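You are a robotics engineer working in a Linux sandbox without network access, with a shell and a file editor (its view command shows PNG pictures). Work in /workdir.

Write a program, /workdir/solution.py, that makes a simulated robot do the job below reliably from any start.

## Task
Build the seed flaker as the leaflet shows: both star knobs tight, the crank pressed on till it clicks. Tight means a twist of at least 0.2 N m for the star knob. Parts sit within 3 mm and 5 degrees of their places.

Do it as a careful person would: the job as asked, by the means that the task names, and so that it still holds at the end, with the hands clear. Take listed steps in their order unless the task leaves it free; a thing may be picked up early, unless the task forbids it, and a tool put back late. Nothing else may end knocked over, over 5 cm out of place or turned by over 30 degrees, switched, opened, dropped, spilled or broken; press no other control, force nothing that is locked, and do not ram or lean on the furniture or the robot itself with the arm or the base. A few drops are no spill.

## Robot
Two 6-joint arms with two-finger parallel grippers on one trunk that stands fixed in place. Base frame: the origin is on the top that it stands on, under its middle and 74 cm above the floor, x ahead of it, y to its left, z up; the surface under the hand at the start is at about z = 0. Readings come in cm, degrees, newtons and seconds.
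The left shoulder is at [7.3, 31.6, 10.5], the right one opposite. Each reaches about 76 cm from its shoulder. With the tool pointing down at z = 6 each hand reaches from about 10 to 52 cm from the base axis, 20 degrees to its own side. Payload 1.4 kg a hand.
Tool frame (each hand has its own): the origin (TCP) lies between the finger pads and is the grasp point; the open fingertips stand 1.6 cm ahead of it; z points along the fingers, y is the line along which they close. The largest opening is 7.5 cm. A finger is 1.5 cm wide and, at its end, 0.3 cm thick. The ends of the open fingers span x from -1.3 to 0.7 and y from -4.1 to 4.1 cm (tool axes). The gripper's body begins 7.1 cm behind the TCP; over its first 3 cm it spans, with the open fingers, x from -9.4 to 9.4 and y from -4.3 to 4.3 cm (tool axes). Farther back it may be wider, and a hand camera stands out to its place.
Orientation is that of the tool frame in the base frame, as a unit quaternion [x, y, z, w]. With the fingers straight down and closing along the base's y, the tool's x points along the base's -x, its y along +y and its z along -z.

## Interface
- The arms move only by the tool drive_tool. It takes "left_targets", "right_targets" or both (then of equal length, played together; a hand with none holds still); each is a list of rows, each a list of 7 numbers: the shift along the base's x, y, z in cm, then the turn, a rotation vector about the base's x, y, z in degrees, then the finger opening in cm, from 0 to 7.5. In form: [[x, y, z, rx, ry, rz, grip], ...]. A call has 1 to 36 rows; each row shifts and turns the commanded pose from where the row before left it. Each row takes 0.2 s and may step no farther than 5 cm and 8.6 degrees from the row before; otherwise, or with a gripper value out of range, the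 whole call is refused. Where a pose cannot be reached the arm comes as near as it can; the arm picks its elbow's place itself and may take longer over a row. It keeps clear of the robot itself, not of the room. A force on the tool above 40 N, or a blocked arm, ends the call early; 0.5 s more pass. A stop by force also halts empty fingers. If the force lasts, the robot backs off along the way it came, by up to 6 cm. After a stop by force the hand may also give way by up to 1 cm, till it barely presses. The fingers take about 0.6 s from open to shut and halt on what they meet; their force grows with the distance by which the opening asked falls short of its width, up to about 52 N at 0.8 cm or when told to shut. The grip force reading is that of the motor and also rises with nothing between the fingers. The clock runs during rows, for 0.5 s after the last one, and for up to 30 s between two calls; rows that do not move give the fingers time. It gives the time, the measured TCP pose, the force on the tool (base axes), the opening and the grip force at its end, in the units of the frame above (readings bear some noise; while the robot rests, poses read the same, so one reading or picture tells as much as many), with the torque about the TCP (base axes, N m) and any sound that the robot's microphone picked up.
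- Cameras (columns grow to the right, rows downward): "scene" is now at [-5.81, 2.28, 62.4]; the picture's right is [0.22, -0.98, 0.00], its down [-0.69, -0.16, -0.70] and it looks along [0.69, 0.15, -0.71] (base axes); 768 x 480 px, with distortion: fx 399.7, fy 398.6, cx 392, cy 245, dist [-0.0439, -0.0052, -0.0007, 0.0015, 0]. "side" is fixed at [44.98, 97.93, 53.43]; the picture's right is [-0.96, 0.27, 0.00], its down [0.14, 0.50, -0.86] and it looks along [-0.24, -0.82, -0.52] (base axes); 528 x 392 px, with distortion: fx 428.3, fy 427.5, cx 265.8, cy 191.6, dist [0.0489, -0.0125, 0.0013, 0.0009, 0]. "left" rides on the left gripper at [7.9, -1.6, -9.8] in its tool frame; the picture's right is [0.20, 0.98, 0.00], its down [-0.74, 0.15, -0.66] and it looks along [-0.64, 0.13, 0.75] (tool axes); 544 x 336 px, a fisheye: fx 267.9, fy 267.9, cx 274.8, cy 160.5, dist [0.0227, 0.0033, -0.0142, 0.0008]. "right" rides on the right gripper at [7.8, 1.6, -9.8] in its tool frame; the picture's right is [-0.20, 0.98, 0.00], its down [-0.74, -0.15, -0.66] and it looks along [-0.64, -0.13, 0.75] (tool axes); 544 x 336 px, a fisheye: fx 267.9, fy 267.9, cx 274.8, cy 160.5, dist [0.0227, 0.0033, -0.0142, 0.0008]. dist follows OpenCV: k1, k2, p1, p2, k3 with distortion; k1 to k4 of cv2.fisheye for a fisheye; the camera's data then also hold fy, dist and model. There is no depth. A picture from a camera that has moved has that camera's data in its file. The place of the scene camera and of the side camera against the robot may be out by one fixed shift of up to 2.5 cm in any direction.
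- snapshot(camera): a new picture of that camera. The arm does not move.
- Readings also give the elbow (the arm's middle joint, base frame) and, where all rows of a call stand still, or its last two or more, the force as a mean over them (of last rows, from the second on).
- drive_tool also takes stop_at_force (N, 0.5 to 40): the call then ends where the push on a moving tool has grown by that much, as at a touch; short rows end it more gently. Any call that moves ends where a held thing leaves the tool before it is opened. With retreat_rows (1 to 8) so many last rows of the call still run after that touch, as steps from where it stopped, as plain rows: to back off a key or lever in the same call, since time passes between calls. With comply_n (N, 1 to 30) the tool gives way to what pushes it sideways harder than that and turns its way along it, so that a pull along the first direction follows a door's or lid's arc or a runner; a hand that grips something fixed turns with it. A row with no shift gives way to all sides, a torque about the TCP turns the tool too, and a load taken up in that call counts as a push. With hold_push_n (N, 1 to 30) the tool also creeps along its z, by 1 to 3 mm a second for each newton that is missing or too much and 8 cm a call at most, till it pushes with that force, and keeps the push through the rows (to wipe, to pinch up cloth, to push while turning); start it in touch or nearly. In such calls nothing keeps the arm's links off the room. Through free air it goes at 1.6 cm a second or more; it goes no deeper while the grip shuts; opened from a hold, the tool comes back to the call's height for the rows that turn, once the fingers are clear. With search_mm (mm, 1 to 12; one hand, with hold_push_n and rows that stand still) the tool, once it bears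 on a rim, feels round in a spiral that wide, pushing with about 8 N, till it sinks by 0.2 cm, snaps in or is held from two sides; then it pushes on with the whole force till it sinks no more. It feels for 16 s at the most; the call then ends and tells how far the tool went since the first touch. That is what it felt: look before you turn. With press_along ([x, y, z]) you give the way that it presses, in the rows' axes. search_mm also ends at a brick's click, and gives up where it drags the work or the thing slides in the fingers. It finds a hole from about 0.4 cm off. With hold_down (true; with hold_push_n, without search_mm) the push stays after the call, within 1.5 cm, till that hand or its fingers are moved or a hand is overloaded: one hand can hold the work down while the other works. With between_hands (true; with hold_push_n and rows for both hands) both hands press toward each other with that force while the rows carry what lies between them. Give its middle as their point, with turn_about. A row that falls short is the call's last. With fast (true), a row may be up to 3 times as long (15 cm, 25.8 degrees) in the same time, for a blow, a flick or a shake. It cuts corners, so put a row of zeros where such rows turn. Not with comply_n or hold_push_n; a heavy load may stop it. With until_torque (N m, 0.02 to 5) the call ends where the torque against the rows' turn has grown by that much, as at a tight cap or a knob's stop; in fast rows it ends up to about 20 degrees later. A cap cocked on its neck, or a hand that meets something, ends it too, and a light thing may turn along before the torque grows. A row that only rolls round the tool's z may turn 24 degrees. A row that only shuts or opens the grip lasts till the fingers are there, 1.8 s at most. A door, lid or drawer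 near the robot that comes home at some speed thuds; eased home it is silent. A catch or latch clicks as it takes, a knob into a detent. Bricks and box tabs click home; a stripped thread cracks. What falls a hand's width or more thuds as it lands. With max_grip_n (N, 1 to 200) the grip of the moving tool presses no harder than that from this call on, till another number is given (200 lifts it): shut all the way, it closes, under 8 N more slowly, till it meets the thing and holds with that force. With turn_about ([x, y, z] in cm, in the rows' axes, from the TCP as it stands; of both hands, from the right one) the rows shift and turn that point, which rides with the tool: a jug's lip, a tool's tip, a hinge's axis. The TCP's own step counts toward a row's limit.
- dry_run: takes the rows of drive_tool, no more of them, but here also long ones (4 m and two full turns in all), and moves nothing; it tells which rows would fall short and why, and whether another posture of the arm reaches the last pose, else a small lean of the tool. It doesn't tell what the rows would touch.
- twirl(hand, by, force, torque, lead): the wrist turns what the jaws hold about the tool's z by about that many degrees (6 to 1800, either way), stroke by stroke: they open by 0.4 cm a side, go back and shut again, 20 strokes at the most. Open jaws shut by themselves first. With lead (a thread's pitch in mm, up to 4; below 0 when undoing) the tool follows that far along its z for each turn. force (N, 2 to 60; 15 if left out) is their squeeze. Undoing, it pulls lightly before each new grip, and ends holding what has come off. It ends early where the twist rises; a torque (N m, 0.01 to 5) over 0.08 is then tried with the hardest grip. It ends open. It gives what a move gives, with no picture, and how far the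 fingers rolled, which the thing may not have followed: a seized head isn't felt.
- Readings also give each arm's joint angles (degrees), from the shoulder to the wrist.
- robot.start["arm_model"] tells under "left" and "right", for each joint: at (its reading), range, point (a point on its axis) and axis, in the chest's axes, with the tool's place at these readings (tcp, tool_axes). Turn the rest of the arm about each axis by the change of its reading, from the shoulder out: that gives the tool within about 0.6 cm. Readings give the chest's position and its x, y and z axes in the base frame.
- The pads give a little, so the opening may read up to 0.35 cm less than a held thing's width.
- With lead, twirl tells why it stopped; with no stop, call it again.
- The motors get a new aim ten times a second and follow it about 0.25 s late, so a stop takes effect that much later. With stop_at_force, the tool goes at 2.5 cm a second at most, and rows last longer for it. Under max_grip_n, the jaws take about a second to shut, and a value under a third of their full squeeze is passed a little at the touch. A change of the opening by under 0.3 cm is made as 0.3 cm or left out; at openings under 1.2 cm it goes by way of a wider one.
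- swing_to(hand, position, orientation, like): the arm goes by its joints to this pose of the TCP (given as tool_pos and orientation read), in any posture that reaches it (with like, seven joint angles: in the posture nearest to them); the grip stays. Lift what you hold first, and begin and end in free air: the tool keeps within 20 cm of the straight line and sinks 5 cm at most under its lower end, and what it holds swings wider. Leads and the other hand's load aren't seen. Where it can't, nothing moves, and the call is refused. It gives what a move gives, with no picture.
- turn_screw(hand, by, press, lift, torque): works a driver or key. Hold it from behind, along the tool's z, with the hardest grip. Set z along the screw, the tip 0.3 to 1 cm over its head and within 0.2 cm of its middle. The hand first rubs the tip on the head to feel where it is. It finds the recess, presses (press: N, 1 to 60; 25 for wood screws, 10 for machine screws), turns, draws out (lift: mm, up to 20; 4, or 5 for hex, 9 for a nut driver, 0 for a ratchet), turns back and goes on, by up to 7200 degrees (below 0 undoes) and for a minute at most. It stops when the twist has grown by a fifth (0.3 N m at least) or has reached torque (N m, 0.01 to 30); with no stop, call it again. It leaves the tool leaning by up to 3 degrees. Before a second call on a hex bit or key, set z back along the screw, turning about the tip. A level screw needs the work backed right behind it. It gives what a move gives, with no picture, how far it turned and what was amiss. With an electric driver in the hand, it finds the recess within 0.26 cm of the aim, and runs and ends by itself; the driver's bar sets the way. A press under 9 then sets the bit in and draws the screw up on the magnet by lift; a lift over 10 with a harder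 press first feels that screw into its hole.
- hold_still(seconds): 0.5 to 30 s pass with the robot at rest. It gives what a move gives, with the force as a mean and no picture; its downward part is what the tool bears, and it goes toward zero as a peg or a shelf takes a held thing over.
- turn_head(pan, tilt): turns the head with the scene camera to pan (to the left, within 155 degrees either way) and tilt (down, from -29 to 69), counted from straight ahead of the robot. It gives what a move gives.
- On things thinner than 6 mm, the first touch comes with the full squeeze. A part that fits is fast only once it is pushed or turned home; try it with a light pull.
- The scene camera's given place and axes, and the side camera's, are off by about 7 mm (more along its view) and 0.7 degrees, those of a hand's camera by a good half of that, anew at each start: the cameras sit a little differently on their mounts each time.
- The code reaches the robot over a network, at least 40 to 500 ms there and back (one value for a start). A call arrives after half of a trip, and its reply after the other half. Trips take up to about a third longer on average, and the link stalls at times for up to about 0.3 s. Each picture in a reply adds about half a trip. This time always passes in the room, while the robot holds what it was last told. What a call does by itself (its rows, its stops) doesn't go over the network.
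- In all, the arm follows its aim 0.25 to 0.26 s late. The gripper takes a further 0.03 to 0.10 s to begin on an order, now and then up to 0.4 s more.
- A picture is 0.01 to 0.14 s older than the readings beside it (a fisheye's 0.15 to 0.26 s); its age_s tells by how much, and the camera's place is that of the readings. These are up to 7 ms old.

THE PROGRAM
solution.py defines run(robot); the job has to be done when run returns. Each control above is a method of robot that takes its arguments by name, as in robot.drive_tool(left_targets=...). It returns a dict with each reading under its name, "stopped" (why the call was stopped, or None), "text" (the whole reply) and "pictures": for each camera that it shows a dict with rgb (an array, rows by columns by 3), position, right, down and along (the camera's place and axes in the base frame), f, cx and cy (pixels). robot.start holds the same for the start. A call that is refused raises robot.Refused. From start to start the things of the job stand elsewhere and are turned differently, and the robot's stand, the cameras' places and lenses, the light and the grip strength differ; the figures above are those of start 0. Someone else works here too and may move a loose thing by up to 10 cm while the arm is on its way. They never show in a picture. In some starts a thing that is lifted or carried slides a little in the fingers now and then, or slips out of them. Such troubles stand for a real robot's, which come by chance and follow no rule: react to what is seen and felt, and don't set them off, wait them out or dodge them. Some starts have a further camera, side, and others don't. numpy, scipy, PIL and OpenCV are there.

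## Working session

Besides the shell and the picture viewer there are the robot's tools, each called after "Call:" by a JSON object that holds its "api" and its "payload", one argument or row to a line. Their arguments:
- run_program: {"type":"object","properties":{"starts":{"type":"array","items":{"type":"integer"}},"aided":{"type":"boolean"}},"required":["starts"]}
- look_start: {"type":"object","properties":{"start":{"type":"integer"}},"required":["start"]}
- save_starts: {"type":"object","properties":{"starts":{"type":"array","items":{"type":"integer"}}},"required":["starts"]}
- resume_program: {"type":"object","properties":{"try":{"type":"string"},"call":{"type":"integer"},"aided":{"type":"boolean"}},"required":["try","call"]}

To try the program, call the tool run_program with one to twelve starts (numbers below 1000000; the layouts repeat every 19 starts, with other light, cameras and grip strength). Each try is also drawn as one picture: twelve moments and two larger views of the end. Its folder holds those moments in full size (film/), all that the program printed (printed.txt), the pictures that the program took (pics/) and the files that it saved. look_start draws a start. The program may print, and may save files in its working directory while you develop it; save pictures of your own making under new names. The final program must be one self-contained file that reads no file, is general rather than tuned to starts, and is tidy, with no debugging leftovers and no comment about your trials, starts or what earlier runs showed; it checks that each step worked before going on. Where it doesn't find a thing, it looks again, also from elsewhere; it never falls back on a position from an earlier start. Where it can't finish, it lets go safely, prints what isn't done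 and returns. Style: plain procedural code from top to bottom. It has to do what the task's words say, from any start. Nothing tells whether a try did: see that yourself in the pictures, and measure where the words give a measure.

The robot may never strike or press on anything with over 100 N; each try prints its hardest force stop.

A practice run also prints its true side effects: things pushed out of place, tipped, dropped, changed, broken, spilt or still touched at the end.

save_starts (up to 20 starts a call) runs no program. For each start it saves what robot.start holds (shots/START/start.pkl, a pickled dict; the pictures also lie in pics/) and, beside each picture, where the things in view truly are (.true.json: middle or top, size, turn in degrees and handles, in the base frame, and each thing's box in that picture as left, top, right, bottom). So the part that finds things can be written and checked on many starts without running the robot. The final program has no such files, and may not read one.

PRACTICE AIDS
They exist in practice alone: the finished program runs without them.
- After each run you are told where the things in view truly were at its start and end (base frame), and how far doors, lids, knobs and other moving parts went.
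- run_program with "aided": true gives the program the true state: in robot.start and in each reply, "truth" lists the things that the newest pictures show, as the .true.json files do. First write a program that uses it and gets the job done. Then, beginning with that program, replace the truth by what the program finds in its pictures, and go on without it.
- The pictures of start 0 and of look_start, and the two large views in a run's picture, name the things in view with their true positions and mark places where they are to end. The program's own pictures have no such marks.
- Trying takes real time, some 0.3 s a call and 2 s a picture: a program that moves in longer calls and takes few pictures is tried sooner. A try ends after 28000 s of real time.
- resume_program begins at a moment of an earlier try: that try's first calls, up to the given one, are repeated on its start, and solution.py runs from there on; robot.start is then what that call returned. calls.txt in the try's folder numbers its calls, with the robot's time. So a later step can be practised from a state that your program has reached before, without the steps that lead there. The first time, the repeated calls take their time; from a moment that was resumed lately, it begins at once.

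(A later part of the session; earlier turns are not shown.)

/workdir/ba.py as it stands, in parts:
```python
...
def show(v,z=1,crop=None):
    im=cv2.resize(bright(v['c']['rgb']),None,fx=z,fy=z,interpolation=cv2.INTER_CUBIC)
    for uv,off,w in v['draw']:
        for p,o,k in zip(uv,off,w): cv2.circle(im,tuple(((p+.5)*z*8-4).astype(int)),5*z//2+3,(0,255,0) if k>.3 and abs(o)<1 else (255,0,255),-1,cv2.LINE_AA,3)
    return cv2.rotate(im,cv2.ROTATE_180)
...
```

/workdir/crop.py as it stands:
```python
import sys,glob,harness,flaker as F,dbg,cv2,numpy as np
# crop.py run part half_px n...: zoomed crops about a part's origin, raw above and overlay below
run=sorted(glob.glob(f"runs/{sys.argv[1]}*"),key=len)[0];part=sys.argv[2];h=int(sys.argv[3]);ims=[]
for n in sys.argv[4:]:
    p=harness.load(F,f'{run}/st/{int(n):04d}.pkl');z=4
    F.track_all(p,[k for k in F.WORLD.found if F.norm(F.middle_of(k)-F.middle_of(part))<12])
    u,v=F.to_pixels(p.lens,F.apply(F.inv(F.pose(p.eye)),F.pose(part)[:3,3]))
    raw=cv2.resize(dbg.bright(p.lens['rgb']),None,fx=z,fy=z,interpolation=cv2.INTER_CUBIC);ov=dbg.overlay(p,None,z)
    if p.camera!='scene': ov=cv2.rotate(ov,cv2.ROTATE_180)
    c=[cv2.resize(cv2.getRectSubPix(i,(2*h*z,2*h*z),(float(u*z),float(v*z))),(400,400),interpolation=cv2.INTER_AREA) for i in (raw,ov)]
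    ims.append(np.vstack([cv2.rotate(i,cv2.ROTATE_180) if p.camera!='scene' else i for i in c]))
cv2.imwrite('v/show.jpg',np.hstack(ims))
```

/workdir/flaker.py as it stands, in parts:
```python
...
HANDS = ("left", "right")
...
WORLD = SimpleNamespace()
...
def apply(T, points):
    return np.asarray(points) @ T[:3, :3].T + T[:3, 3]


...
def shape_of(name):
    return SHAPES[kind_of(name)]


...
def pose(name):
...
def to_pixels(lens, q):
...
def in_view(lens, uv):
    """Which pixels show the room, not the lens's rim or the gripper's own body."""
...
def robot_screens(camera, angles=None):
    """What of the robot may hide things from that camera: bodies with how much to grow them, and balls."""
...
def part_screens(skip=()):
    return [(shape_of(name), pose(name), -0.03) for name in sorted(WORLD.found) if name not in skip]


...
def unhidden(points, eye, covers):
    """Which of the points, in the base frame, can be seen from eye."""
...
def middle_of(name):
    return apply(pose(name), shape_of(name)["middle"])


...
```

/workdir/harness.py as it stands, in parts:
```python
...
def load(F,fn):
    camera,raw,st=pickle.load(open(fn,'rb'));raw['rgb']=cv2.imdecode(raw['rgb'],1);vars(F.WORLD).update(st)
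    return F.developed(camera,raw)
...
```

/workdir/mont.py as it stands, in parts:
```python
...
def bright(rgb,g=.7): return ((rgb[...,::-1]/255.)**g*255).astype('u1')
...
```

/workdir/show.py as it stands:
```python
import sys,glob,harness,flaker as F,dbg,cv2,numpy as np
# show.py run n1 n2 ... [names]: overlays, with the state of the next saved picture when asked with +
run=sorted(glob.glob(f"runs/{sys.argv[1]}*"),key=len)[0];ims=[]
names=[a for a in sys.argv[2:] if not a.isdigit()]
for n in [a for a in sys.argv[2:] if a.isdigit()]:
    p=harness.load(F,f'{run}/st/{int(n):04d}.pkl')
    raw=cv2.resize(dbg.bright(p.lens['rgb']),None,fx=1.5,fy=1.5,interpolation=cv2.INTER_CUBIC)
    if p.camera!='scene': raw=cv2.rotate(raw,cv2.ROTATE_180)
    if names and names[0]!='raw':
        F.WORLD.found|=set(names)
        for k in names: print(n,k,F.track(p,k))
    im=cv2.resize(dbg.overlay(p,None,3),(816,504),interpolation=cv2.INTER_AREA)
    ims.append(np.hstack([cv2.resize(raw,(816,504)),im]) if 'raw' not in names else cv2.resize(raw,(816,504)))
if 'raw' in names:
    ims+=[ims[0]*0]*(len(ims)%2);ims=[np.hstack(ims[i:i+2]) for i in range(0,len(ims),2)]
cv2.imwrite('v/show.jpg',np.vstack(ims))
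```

```bash
cd /workdir && W=330 ./lg 035_start17 287 383 | grep -vE "^[0-9]+ line|l1\}" | cut -c1-${W:-230} | tail -75; python3 show.py 035_start17 386 397 401
```

```text
310 l10} t=830 ([33.39, 32.42, 16.05], [0.6, -1.5, 2.2], 2.5) 
311 pic left |top q0.84 c0.97 s3 a48 |side 1 q0.40 c0.90 s0 a4 BAD |knob 1 q0.52 c0.81 s7 a22 BAD |knob 1 wide q0.77 c0.87 s4 a25 
312 pic right |foot q0.77 c0.80 s0 a23 |side 2 q0.79 c0.85 s0 a11 |top q0.83 c0.98 s0 a33 |side 1 q0.85 c0.86 s0 a8 |knob 1 q0.45 c0.83 s0 a7 BAD |knob 1 wide q0.54 c0.77 s1 a6 BAD
313 l9} t=834 ([33.18, 32.47, 16.18], [-0.7, -0.3, 1.1], 2.5) 
314 l9} t=837 ([33.2, 32.33, 16.53], [-0.2, -0.9, 0.8], 2.5) 
315 l9} t=840 ([33.14, 32.39, 16.4], [0.0, -0.2, 0.7], 2.5) 
316 l6} t=841 ([33.24, 32.37, 16.0], [-2.5, -0.3, 2.9], 2.5) 
316 entered knob 1 0.20 [0.03 0.01 0. ] [ 0.77 0.91 0.86 8.62 8.82 40.93]
317 l18, 'until_torque': 0.35} t=846 ([33.67, 33.25, 16.1], [-2.5, 0.5, -0.3], 2.5) 
318 l4} t=847 ([33.72, 33.18, 16.77], [-1.8, -1.2, -1.4], 2.5) 
318 pull 0.8363899970935006
319 r23} t=853 ([27.79, -38.03, 20.39], [0.4, 1.1, 0.1], 7.51) 
320 l30} t=860 ([33.27, 32.32, 17.74], [0.1, -1.2, -0.1], 2.5) 
321 pic left |top q0.81 c0.96 s1 a46 |side 1 q0.49 c0.90 s1 a5 BAD |knob 1 q0.69 c0.84 s0 a25 |knob 1 wide q0.68 c0.86 s3 a26 
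322 r23} t=866 ([27.39, 10.04, 20.43], [-2.7, -2.6, -2.7], 7.51) 
323 pic right |foot q0.70 c0.69 s2 a21 |foot wide q0.72 c0.66 s1 a20 |side 2 q0.84 c0.83 s0 a11 |top q0.83 c0.97 s0 a32 |side 1 q0.88 c0.89 s0 a10 |knob 1 q0.16 c0.52 s0 a6 BAD |knob 1 wide q0.67 c0.70 s3 a6 
324 r8} t=870 ([34.16, 10.84, 25.25], [-1.0, -0.7, -0.8], 7.51) 
325 l9} t=873 ([33.75, 32.58, 16.02], [-1.1, 0.4, 3.4], 2.5) 
326 pic left |top q0.87 c0.95 s1 a43 |side 1 q0.50 c0.90 s0 a4 BAD |knob 1 q0.67 c0.74 s3 a26 |knob 1 wide q0.73 c0.85 s3 a25 
327 pic right |side 2 q0.71 c0.69 s3 a10 |side 2 wide q0.71 c0.69 s1 a11 |top q0.80 c0.97 s3 a34 |side 1 q0.83 c0.87 s0 a7 |knob 1 q0.45 c0.77 s0 a6 BAD
328 l9} t=876 ([33.82, 32.64, 16.0], [-0.4, -0.7, 3.1], 2.5) 
329 l9} t=879 ([33.72, 32.8, 16.02], [-1.7, -0.9, 1.3], 2.5) 
330 l6} t=881 ([33.75, 32.78, 15.95], [-4.1, -1.1, 8.1], 2.5) 
330 entered knob 1 -0.30 [-0.11 -0.2 0. ] [ 0.56 0.53 0.55 7.05 8.44 44.77]
331 pic right |side 2 q0.83 c0.91 s0 a9 |top q0.83 c0.97 s0 a34 |side 1 q0.84 c0.87 s0 a7 |knob 1 q0.45 c0.60 s0 a5 BAD
332 l3} t=883 ([33.73, 32.71, 16.9], [-2.2, -0.4, -1.6], 2.5) 
333 r7} t=886 ([43.98, 11.92, 25.65], [-7.2, -5.1, -6.7], 7.51) 
334 pic right |side 2 q0.58 c0.87 s0 a8 |side 2 wide q0.64 c0.87 s3 a12 |top q0.80 c0.74 s5 a30 |side 1 q0.89 c0.60 s0 a6 |knob 1 q0.24 c0.15 s0 a5 BAD
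335 l9} t=889 ([33.79, 32.76, 16.01], [-1.2, 0.0, 3.0], 2.5) 
336 pic left |top q0.88 c0.97 s0 a44 |knob 1 q0.71 c0.79 s1 a29 |knob 1 wide q0.72 c0.74 s7 a24 
337 pic right |side 2 q0.57 c0.87 s0 a9 |side 2 wide q0.65 c0.87 s2 a12 |top q0.82 c0.69 s0 a30 |side 1 q0.90 c0.60 s0 a6 |knob 1 q0.20 c0.39 s0 a5 BAD
338 l9} t=893 ([33.8, 32.74, 16.01], [-1.2, -1.1, 3.2], 2.5) 
339 l9} t=896 ([33.77, 32.75, 16.0], [-1.4, -1.4, 0.9], 2.5) 
340 l9} t=898 ([33.8, 32.75, 16.0], [-1.4, 0.1, 1.8], 2.5) 
341 l9} t=901 ([33.82, 32.78, 16.0], [-0.8, -1.6, 3.2], 2.5) 
342 l6} t=903 ([33.87, 32.74, 15.94], [-3.5, -0.3, 8.5], 2.5) 
342 entered knob 1 -0.32 [ 0.7 -0.09 0. ] [ 0.49 0.47 0.52 5.66 6.69 44.99]
343 pic right |side 2 q0.58 c0.87 s0 a9 |side 2 wide q0.66 c0.87 s2 a21 |top q0.82 c0.76 s1 a30 |side 1 q0.76 c0.60 s2 a5 |knob 1 q0.15 c0.40 s0 a5 BAD
344 l3} t=905 ([33.84, 32.75, 16.91], [-2.2, -0.6, -2.4], 2.5) 
345 r17} t=910 ([36.16, 15.51, 23.23], [4.9, 6.8, 4.5], 7.51) 
346 pic right |foot q0.69 c0.72 s4 a7 |foot wide q0.77 c0.68 s0 a7 |side 2 q0.72 c0.98 s2 a15 |side 2 wide q0.78 c0.92 s1 a16 |top q0.83 c0.95 s2 a39 |side 1 q0.66 c0.72 s0 a8 |side 1 wide q0.75 c0.65 s1 a9 |knob 1 q0.29 c0.83 s0 
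347 l9} t=913 ([33.91, 32.73, 16.03], [0.9, -0.5, 2.6], 2.5) 
348 pic left |top q0.88 c0.97 s0 a44 |knob 1 q0.68 c0.73 s1 a29 |knob 1 wide q0.72 c0.73 s0 a29 
349 pic right |foot q0.74 c0.70 s0 a7 |side 2 q0.74 c0.98 s1 a14 |top q0.73 c0.95 s9 a39 |side 1 q0.64 c0.69 s0 a7 |side 1 wide q0.71 c0.87 s2 a9 |knob 1 q0.32 c0.62 s0 a6 BAD |knob 1 wide q0.78 c0.87 s1 a5 
350 l9} t=917 ([33.49, 32.52, 15.89], [0.4, -0.7, 5.7], 2.5) 
351 l9} t=919 ([33.48, 32.52, 15.88], [0.5, -1.6, 5.6], 2.5) 
352 l9} t=922 ([33.49, 32.5, 15.87], [-0.5, -0.9, 5.4], 2.5) 
353 l9} t=924 ([33.47, 32.53, 15.86], [0.3, -1.0, 8.0], 2.5) 
354 l9} t=927 ([33.47, 32.54, 15.85], [-1.5, -0.8, 8.5], 2.5) 
355 l9} t=930 ([33.48, 32.53, 15.84], [-0.6, -1.9, 9.9], 2.5) 
356 l9} t=932 ([33.49, 32.54, 15.84], [-0.9, -1.6, 10.9], 2.5) 
357 l9} t=935 ([33.48, 32.56, 15.83], [-1.7, -2.3, 10.5], 2.5) 
358 l6} t=937 ([33.55, 32.56, 15.6], [-4.6, -2.4, 17.7], 2.48) 
358 entered knob 1 -0.28 [0.65 0.2 0. ] [ 1.2 0.68 0.95 30.54 25.67 49.48]
359 l18, 'until_torque': 0.35} t=943 ([33.51, 32.78, 15.79], [-1.0, -0.2, 13.6], 2.48) 
360 l4} t=944 ([33.56, 32.88, 15.91], [-3.6, -0.6, 0.9], 2.48) 
360 pull 0.14587612373136102
361 l2} t=946 ([33.47, 32.87, 15.85], [1.7, 0.5, 11.1], 2.48) 
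363 l18} t=951 ([33.14, 32.63, 15.04], [-2.7, -0.6, 4.3], 3.58) 
364 pic left |top q0.64 c0.94 s11 a44 |top wide q0.87 c0.95 s10 a42 |side 1 q0.80 c0.95 s0 a3 |side 2 q0.61 c0.60 s0 a10 |side 2 wide q0.91 c0.60 s2 a6 |knob 1 q0.75 c0.90 s1 a35 
366 l18, 'until_torque': 0.25} t=957 ([33.64, 33.28, 15.27], [-1.8, -0.3, 3.2], 2.48) 
366 stroke 0 0.67 [0.27, -0.36, 0.11] None
368 l18} t=963 ([32.35, 32.45, 15.1], [0.6, -0.9, 3.5], 3.58) 
369 pic left |top q0.83 c0.96 s4 a42 |foot q0.67 c0.76 s3 a4 |side 1 q0.65 c0.95 s1 a5 |side 2 q0.50 c0.92 s0 a11 BAD |side 2 wide q0.81 c0.92 s3 a8 |knob 1 q0.74 c0.86 s4 a30 
371 l18, 'until_torque': 0.25} t=971 ([33.45, 33.76, 15.25], [-0.5, 0.5, 2.5], 2.47) 
371 stroke 1 0.58 [0.26, -0.35, 0.02] None
373 l18} t=976 ([31.78, 32.16, 15.04], [-1.9, -1.7, 3.5], 3.56) 
375 l18, 'until_torque': 0.25} t=982 ([33.37, 34.15, 15.23], [-3.0, 1.6, -1.2], 2.45) 
375 stroke 2 0.55 [0.28, -0.24, 0.1] None
377 l18} t=988 ([32.15, 32.3, 15.07], [-0.2, -1.1, 3.3], 3.56) 
379 l18, 'until_torque': 0.25} t=993 ([33.39, 33.95, 15.21], [-1.4, 0.5, 0.7], 2.47) 
379 stroke 3 0.52 [0.27, -0.29, 0.02] None
381 l18} t=999 ([32.14, 32.31, 15.06], [-0.1, -0.8, 2.8], 3.56) 
383 l18, 'until_torque': 0.25} t=1004 ([33.36, 33.96, 15.18], [-0.9, 1.8, 1.4], 2.47) 
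383 stroke 4 0.49 [0.3, -0.26, 0.04] None
```

View /workdir/v/show.jpg

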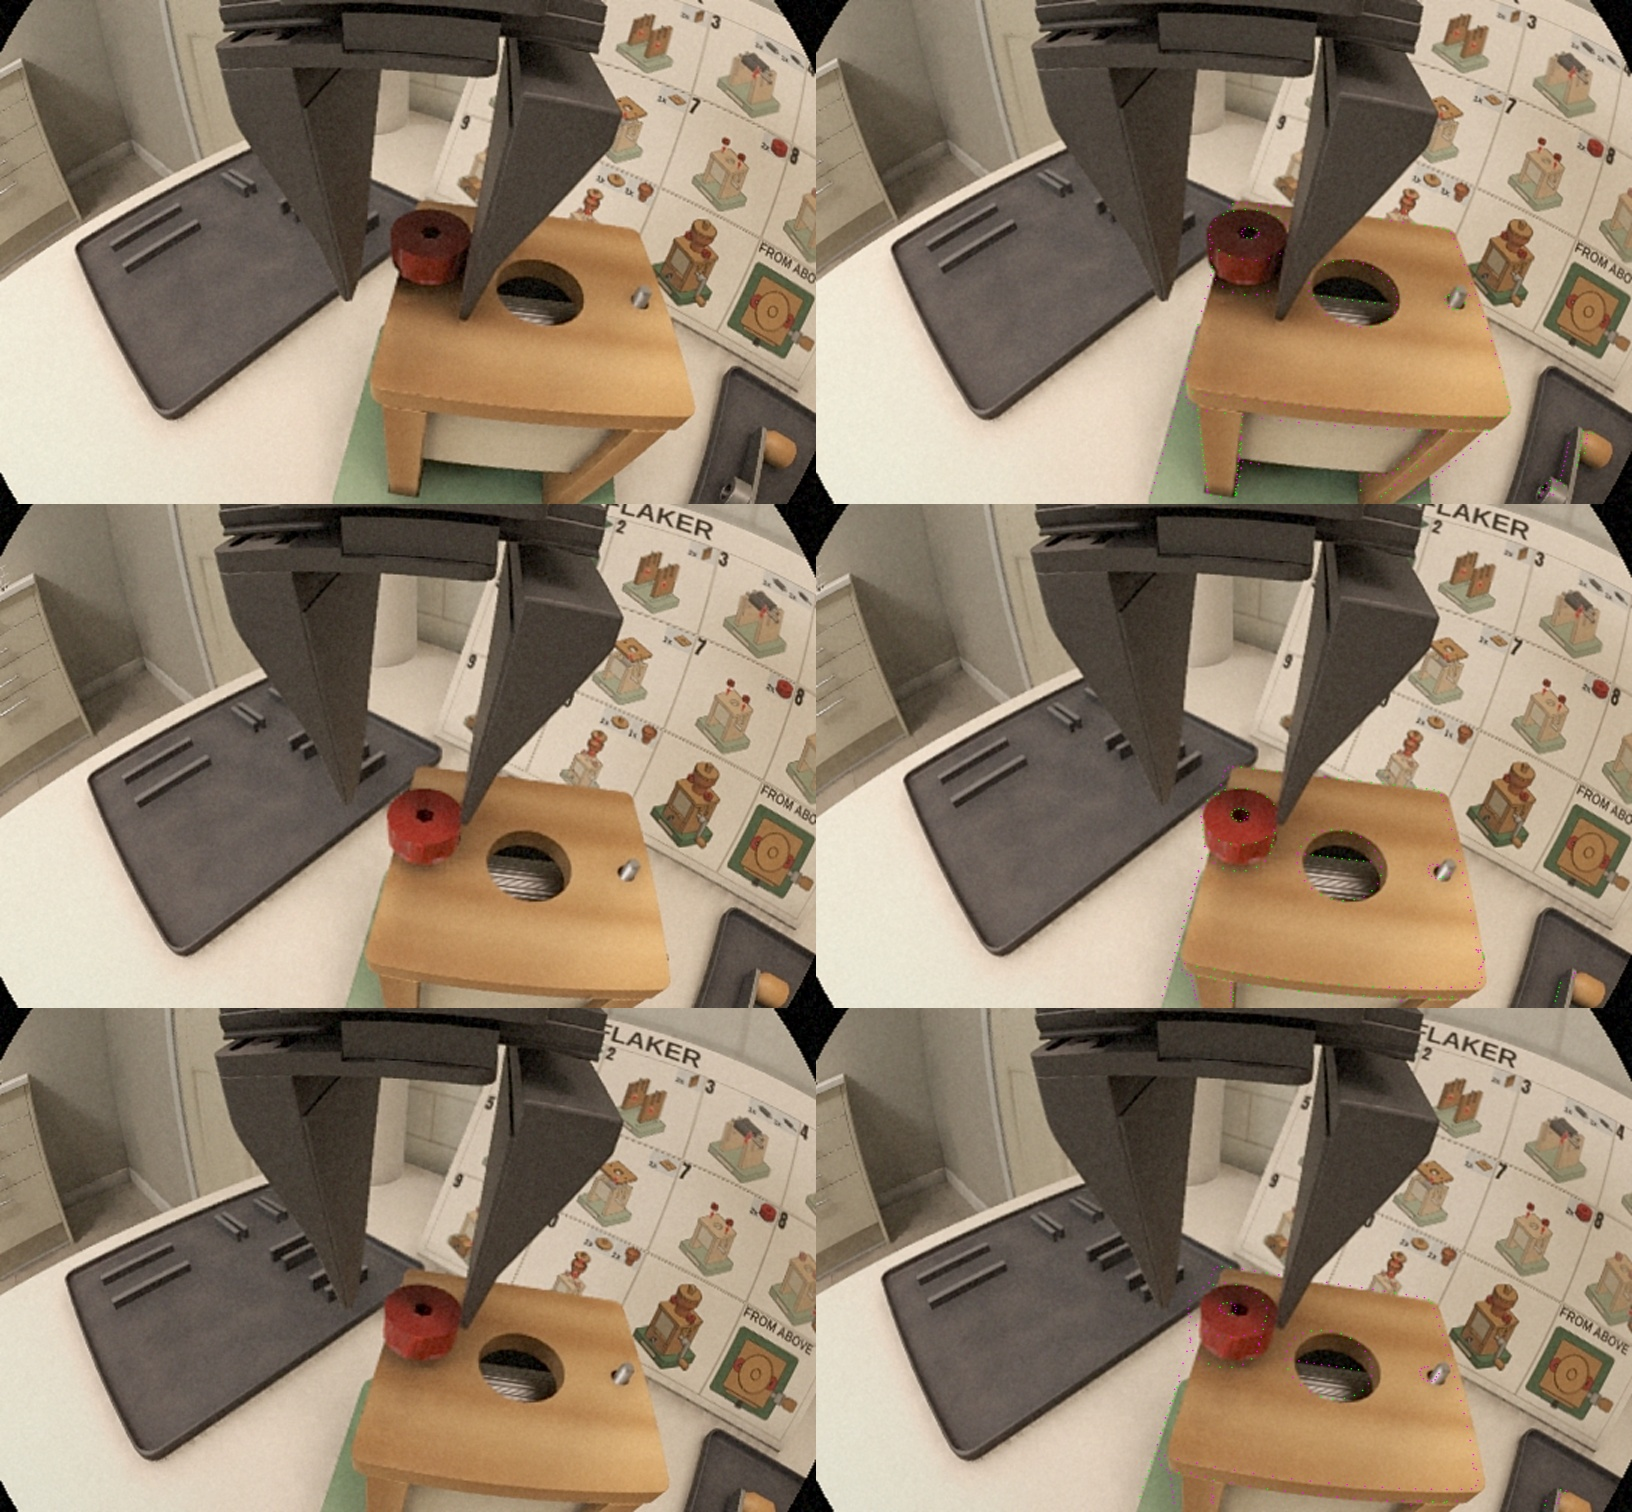

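```bash
cd /workdir && W=330 ./lg 035_start17 287 311 | grep -vE "l1\}" | cut -c1-230; python3 crop.py 035_start17 'knob 1' 45 311 312 326 327 346
```

```text
287 r29} t=774 ([27.92, -37.98, 20.44], [1.4, 0.2, 2.0], 7.51) 
288 l28} t=780 ([26.33, -7.59, 5.17], [-1.2, 0.0, 1.2], 6.01) 
289 pic left |knob 1 q0.74 c0.96 s2 a33 
289 over knob 1 [-0.11 0.24 0.15 0.32 0.03 0.27]
290 l9} t=783 ([26.14, -7.63, 5.47], [0.1, -0.3, 0.2], 6.01) 
291 pic left |knob 1 q0.76 c0.96 s3 a32 
291 over knob 1 [-0.16 0.08 -0.08 0.12 -0.33 -0.56]
292 l8} t=786 ([25.97, -7.63, 2.96], [-0.4, 0.7, 0.9], 4.52) 
293 at knob 1 [ 0.01 -0.04 -0.05 -0.1 0.03 0.19] 2.52
294 l5} t=790 ([26.13, -7.32, 5.64], [-0.4, 0.3, -2.2], 2.52) 
295 l30} t=796 ([33.54, 32.51, 17.22], [-3.1, -0.5, -2.1], 2.52) 
296 pic left |top q0.84 c0.94 s1 a46 |side 1 q0.59 c0.80 s2 a6 |knob 1 q0.70 c0.86 s1 a26 |knob 1 wide q0.68 c0.87 s5 a26 
297 r27} t=804 ([22.16, 13.83, 22.39], [-0.5, -2.6, -2.3], 7.51) 
298 pic right |foot q0.80 c0.52 s1 a8 |side 2 q0.63 c0.90 s1 a17 |side 2 wide q0.80 c0.90 s1 a10 |top q0.83 c0.93 s5 a33 |side 1 q0.82 c0.90 s0 a8 |knob 1 q0.20 c0.62 s0 a7 BAD |knob 1 wide q0.74 c0.80 s1 a7 
299 r12} t=809 ([34.71, 17.43, 23.63], [-1.9, -3.7, -2.3], 7.51) 
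300 l9} t=812 ([33.5, 32.38, 16.06], [-0.7, -1.0, 2.3], 2.52) 
301 pic left |top q0.81 c0.97 s5 a44 |side 1 q0.63 c0.87 s1 a5 |side 2 q0.57 c0.60 s1 a7 |knob 1 q0.64 c0.67 s14 a28 |knob 1 wide q0.70 c0.69 s5 a26 
302 pic right |side 2 q0.42 c0.60 s1 a4 BAD |top q0.80 c0.97 s11 a37 |side 1 q0.63 c0.60 s0 a4 |knob 1 q0.30 c0.85 s0 a8 BAD |knob 1 wide q0.71 c0.92 s1 a7 
302 line knob 1 0.51 [ 1.99 -1.82 0. ] [1.99 0.78 2.36] [1. 1. 1. 1. 1. 1.]
303 l9} t=816 ([33.59, 32.56, 16.02], [2.3, -0.3, 5.8], 2.5) 
303 line knob 1 0.48 [1.04 0.6 0. ] [1.04 0.87 0.61] [ True True True True True True]
304 l9} t=818 ([33.48, 32.57, 16.02], [0.0, -0.8, 3.7], 2.5) 
304 line knob 1 0.48 [ 0.42 -0.34 0. ] [0.42 0.18 0.5 ] [ True True True True True True]
305 l6} t=820 ([33.55, 32.55, 15.93], [-4.1, -0.6, 10.2], 2.5) 
305 entered knob 1 -0.39 [ 0.6 -0.75 0. ] [ 1.34 0.63 0.69 24. 22.58 29.24]
306 pic right |top q0.81 c0.98 s7 a37 |side 1 q0.61 c0.60 s0 a5 |knob 1 q0.55 c0.92 s0 a6 |knob 1 wide q0.64 c0.92 s0 a6 
307 l3} t=822 ([33.5, 32.41, 17.04], [-3.0, -0.3, -2.5], 2.5) 
308 r15} t=827 ([26.52, 11.62, 25.3], [0.9, -1.6, -0.9], 7.51) 
309 pic right |foot q0.77 c0.75 s1 a18 |side 2 q0.65 c0.87 s0 a16 |side 2 wide q0.78 c0.82 s1 a12 |top q0.82 c0.97 s2 a35 |side 1 q0.83 c0.90 s1 a10 |knob 1 q0.50 c0.80 s0 a7 BAD |knob 1 wide q0.64 c0.93 s1 a6 
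310 l10} t=830 ([33.39, 32.42, 16.05], [0.6, -1.5, 2.2], 2.5) 
311 pic left |top q0.84 c0.97 s3 a48 |side 1 q0.40 c0.90 s0 a4 BAD |knob 1 q0.52 c0.81 s7 a22 BAD |knob 1 wide q0.77 c0.87 s4 a25 
```

View /workdir/v/show.jpg

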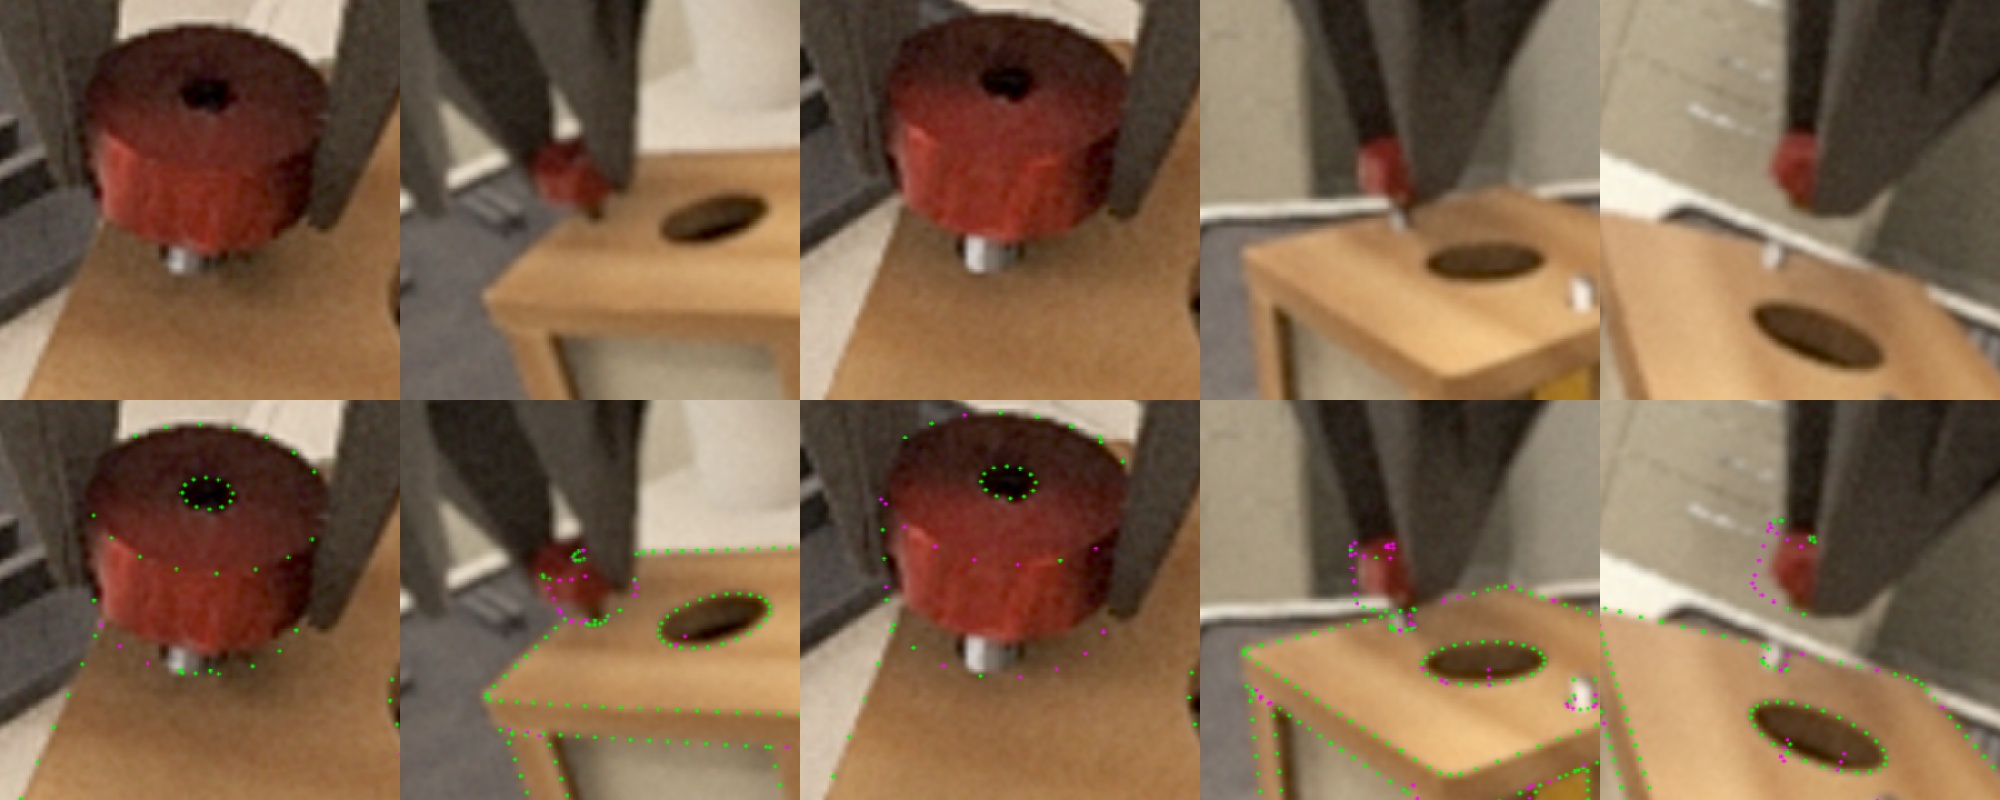

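```bash
cd /workdir && cat > t1.py <<'E'
import harness,flaker as F,glob,dbg
from flaker import *
out=[]
for d in ('runs/035_start1','runs/035_start17','runs/035_start6','runs/026_start0','runs/031_start0','runs/033_start0'):
  for fn in sorted(glob.glob(d+'/st/*')):
    import pickle
    cam,raw,st=pickle.load(open(fn,'rb'));vars(WORLD).update(st)
    if cam=='scene': continue
    for k in ('knob 1','knob 2'):
        if k in WORLD.found and WORLD.nodes[k].parent not in HANDS:
            E=pose(cam+' eye');v=E[:3,3]-middle_of(k);el=np.degrees(np.arcsin(v[2]/norm(v)))
            uv=to_pixels(raw,apply(inv(E),middle_of(k)))
            raw['rgb']=np.zeros((336,544,3))
            if in_view(raw,uv) and norm(v)<26:
                own,b,balls=robot_screens(cam)
                if unhidden(apply(pose(k),shape_of(k)['points']),E[:3,3],(own+b+part_screens([k]),balls)).mean()>.9: out.append((round(el),round(norm(v)),fn,k))
out.sort();print(len(out));print(out[:14])
sel=out[:8]+[o for o in out if o[1]<17][:7];ims=[]
for el,dist,fn,k in sel:
    p=harness.load(F,fn);u,v=to_pixels(p.lens,apply(inv(pose(p.eye)),middle_of(k)));h=int(268*2.3/dist);z=8
    raw=cv2.resize(dbg.bright(p.lens['rgb']),None,fx=z,fy=z,interpolation=cv2.INTER_CUBIC)
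    im=cv2.rotate(cv2.resize(cv2.getRectSubPix(raw,(2*h*z,2*h*z),(float(u*z),float(v*z))),(360,360),interpolation=cv2.INTER_AREA),cv2.ROTATE_180)
    cv2.putText(im,'%d %d'%(el,dist),(5,20),0,.6,(0,255,0),2);ims.append(im)
ims+=[ims[0]*0]*(-len(ims)%5)
cv2.imwrite('v/show.jpg',np.vstack([np.hstack(ims[i:i+5]) for i in range(0,len(ims),5)]))
pickle.dump(out,open('knobviews.pkl','wb'))
E
python3 t1.py
```

```text
70
[(10, 19, 'runs/031_start0/st/0574.pkl', 'knob 1'), (11, 21, 'runs/031_start0/st/0570.pkl', 'knob 1'), (20, 24, 'runs/033_start0/st/0649.pkl', 'knob 1'), (20, 24, 'runs/033_start0/st/0651.pkl', 'knob 1'), (20, 24, 'runs/033_start0/st/0658.pkl', 'knob 1'), (20, 24, 'runs/033_start0/st/0660.pkl', 'knob 1'), (20, 24, 'runs/033_start0/st/0662.pkl', 'knob 1'), (20, 24, 'runs/033_start0/st/0667.pkl', 'knob 1'), (20, 24, 'runs/033_start0/st/0669.pkl', 'knob 1'), (20, 24, 'runs/033_start0/st/0671.pkl', 'knob 1'), (20, 24, 'runs/033_start0/st/0680.pkl', 'knob 1'), (20, 24, 'runs/033_start0/st/0682.pkl', 'knob 1'), (20, 24, 'runs/033_start0/st/0684.pkl', 'knob 1'), (20, 24, 'runs/033_start0/st/0694.pkl', 'knob 1')]
```

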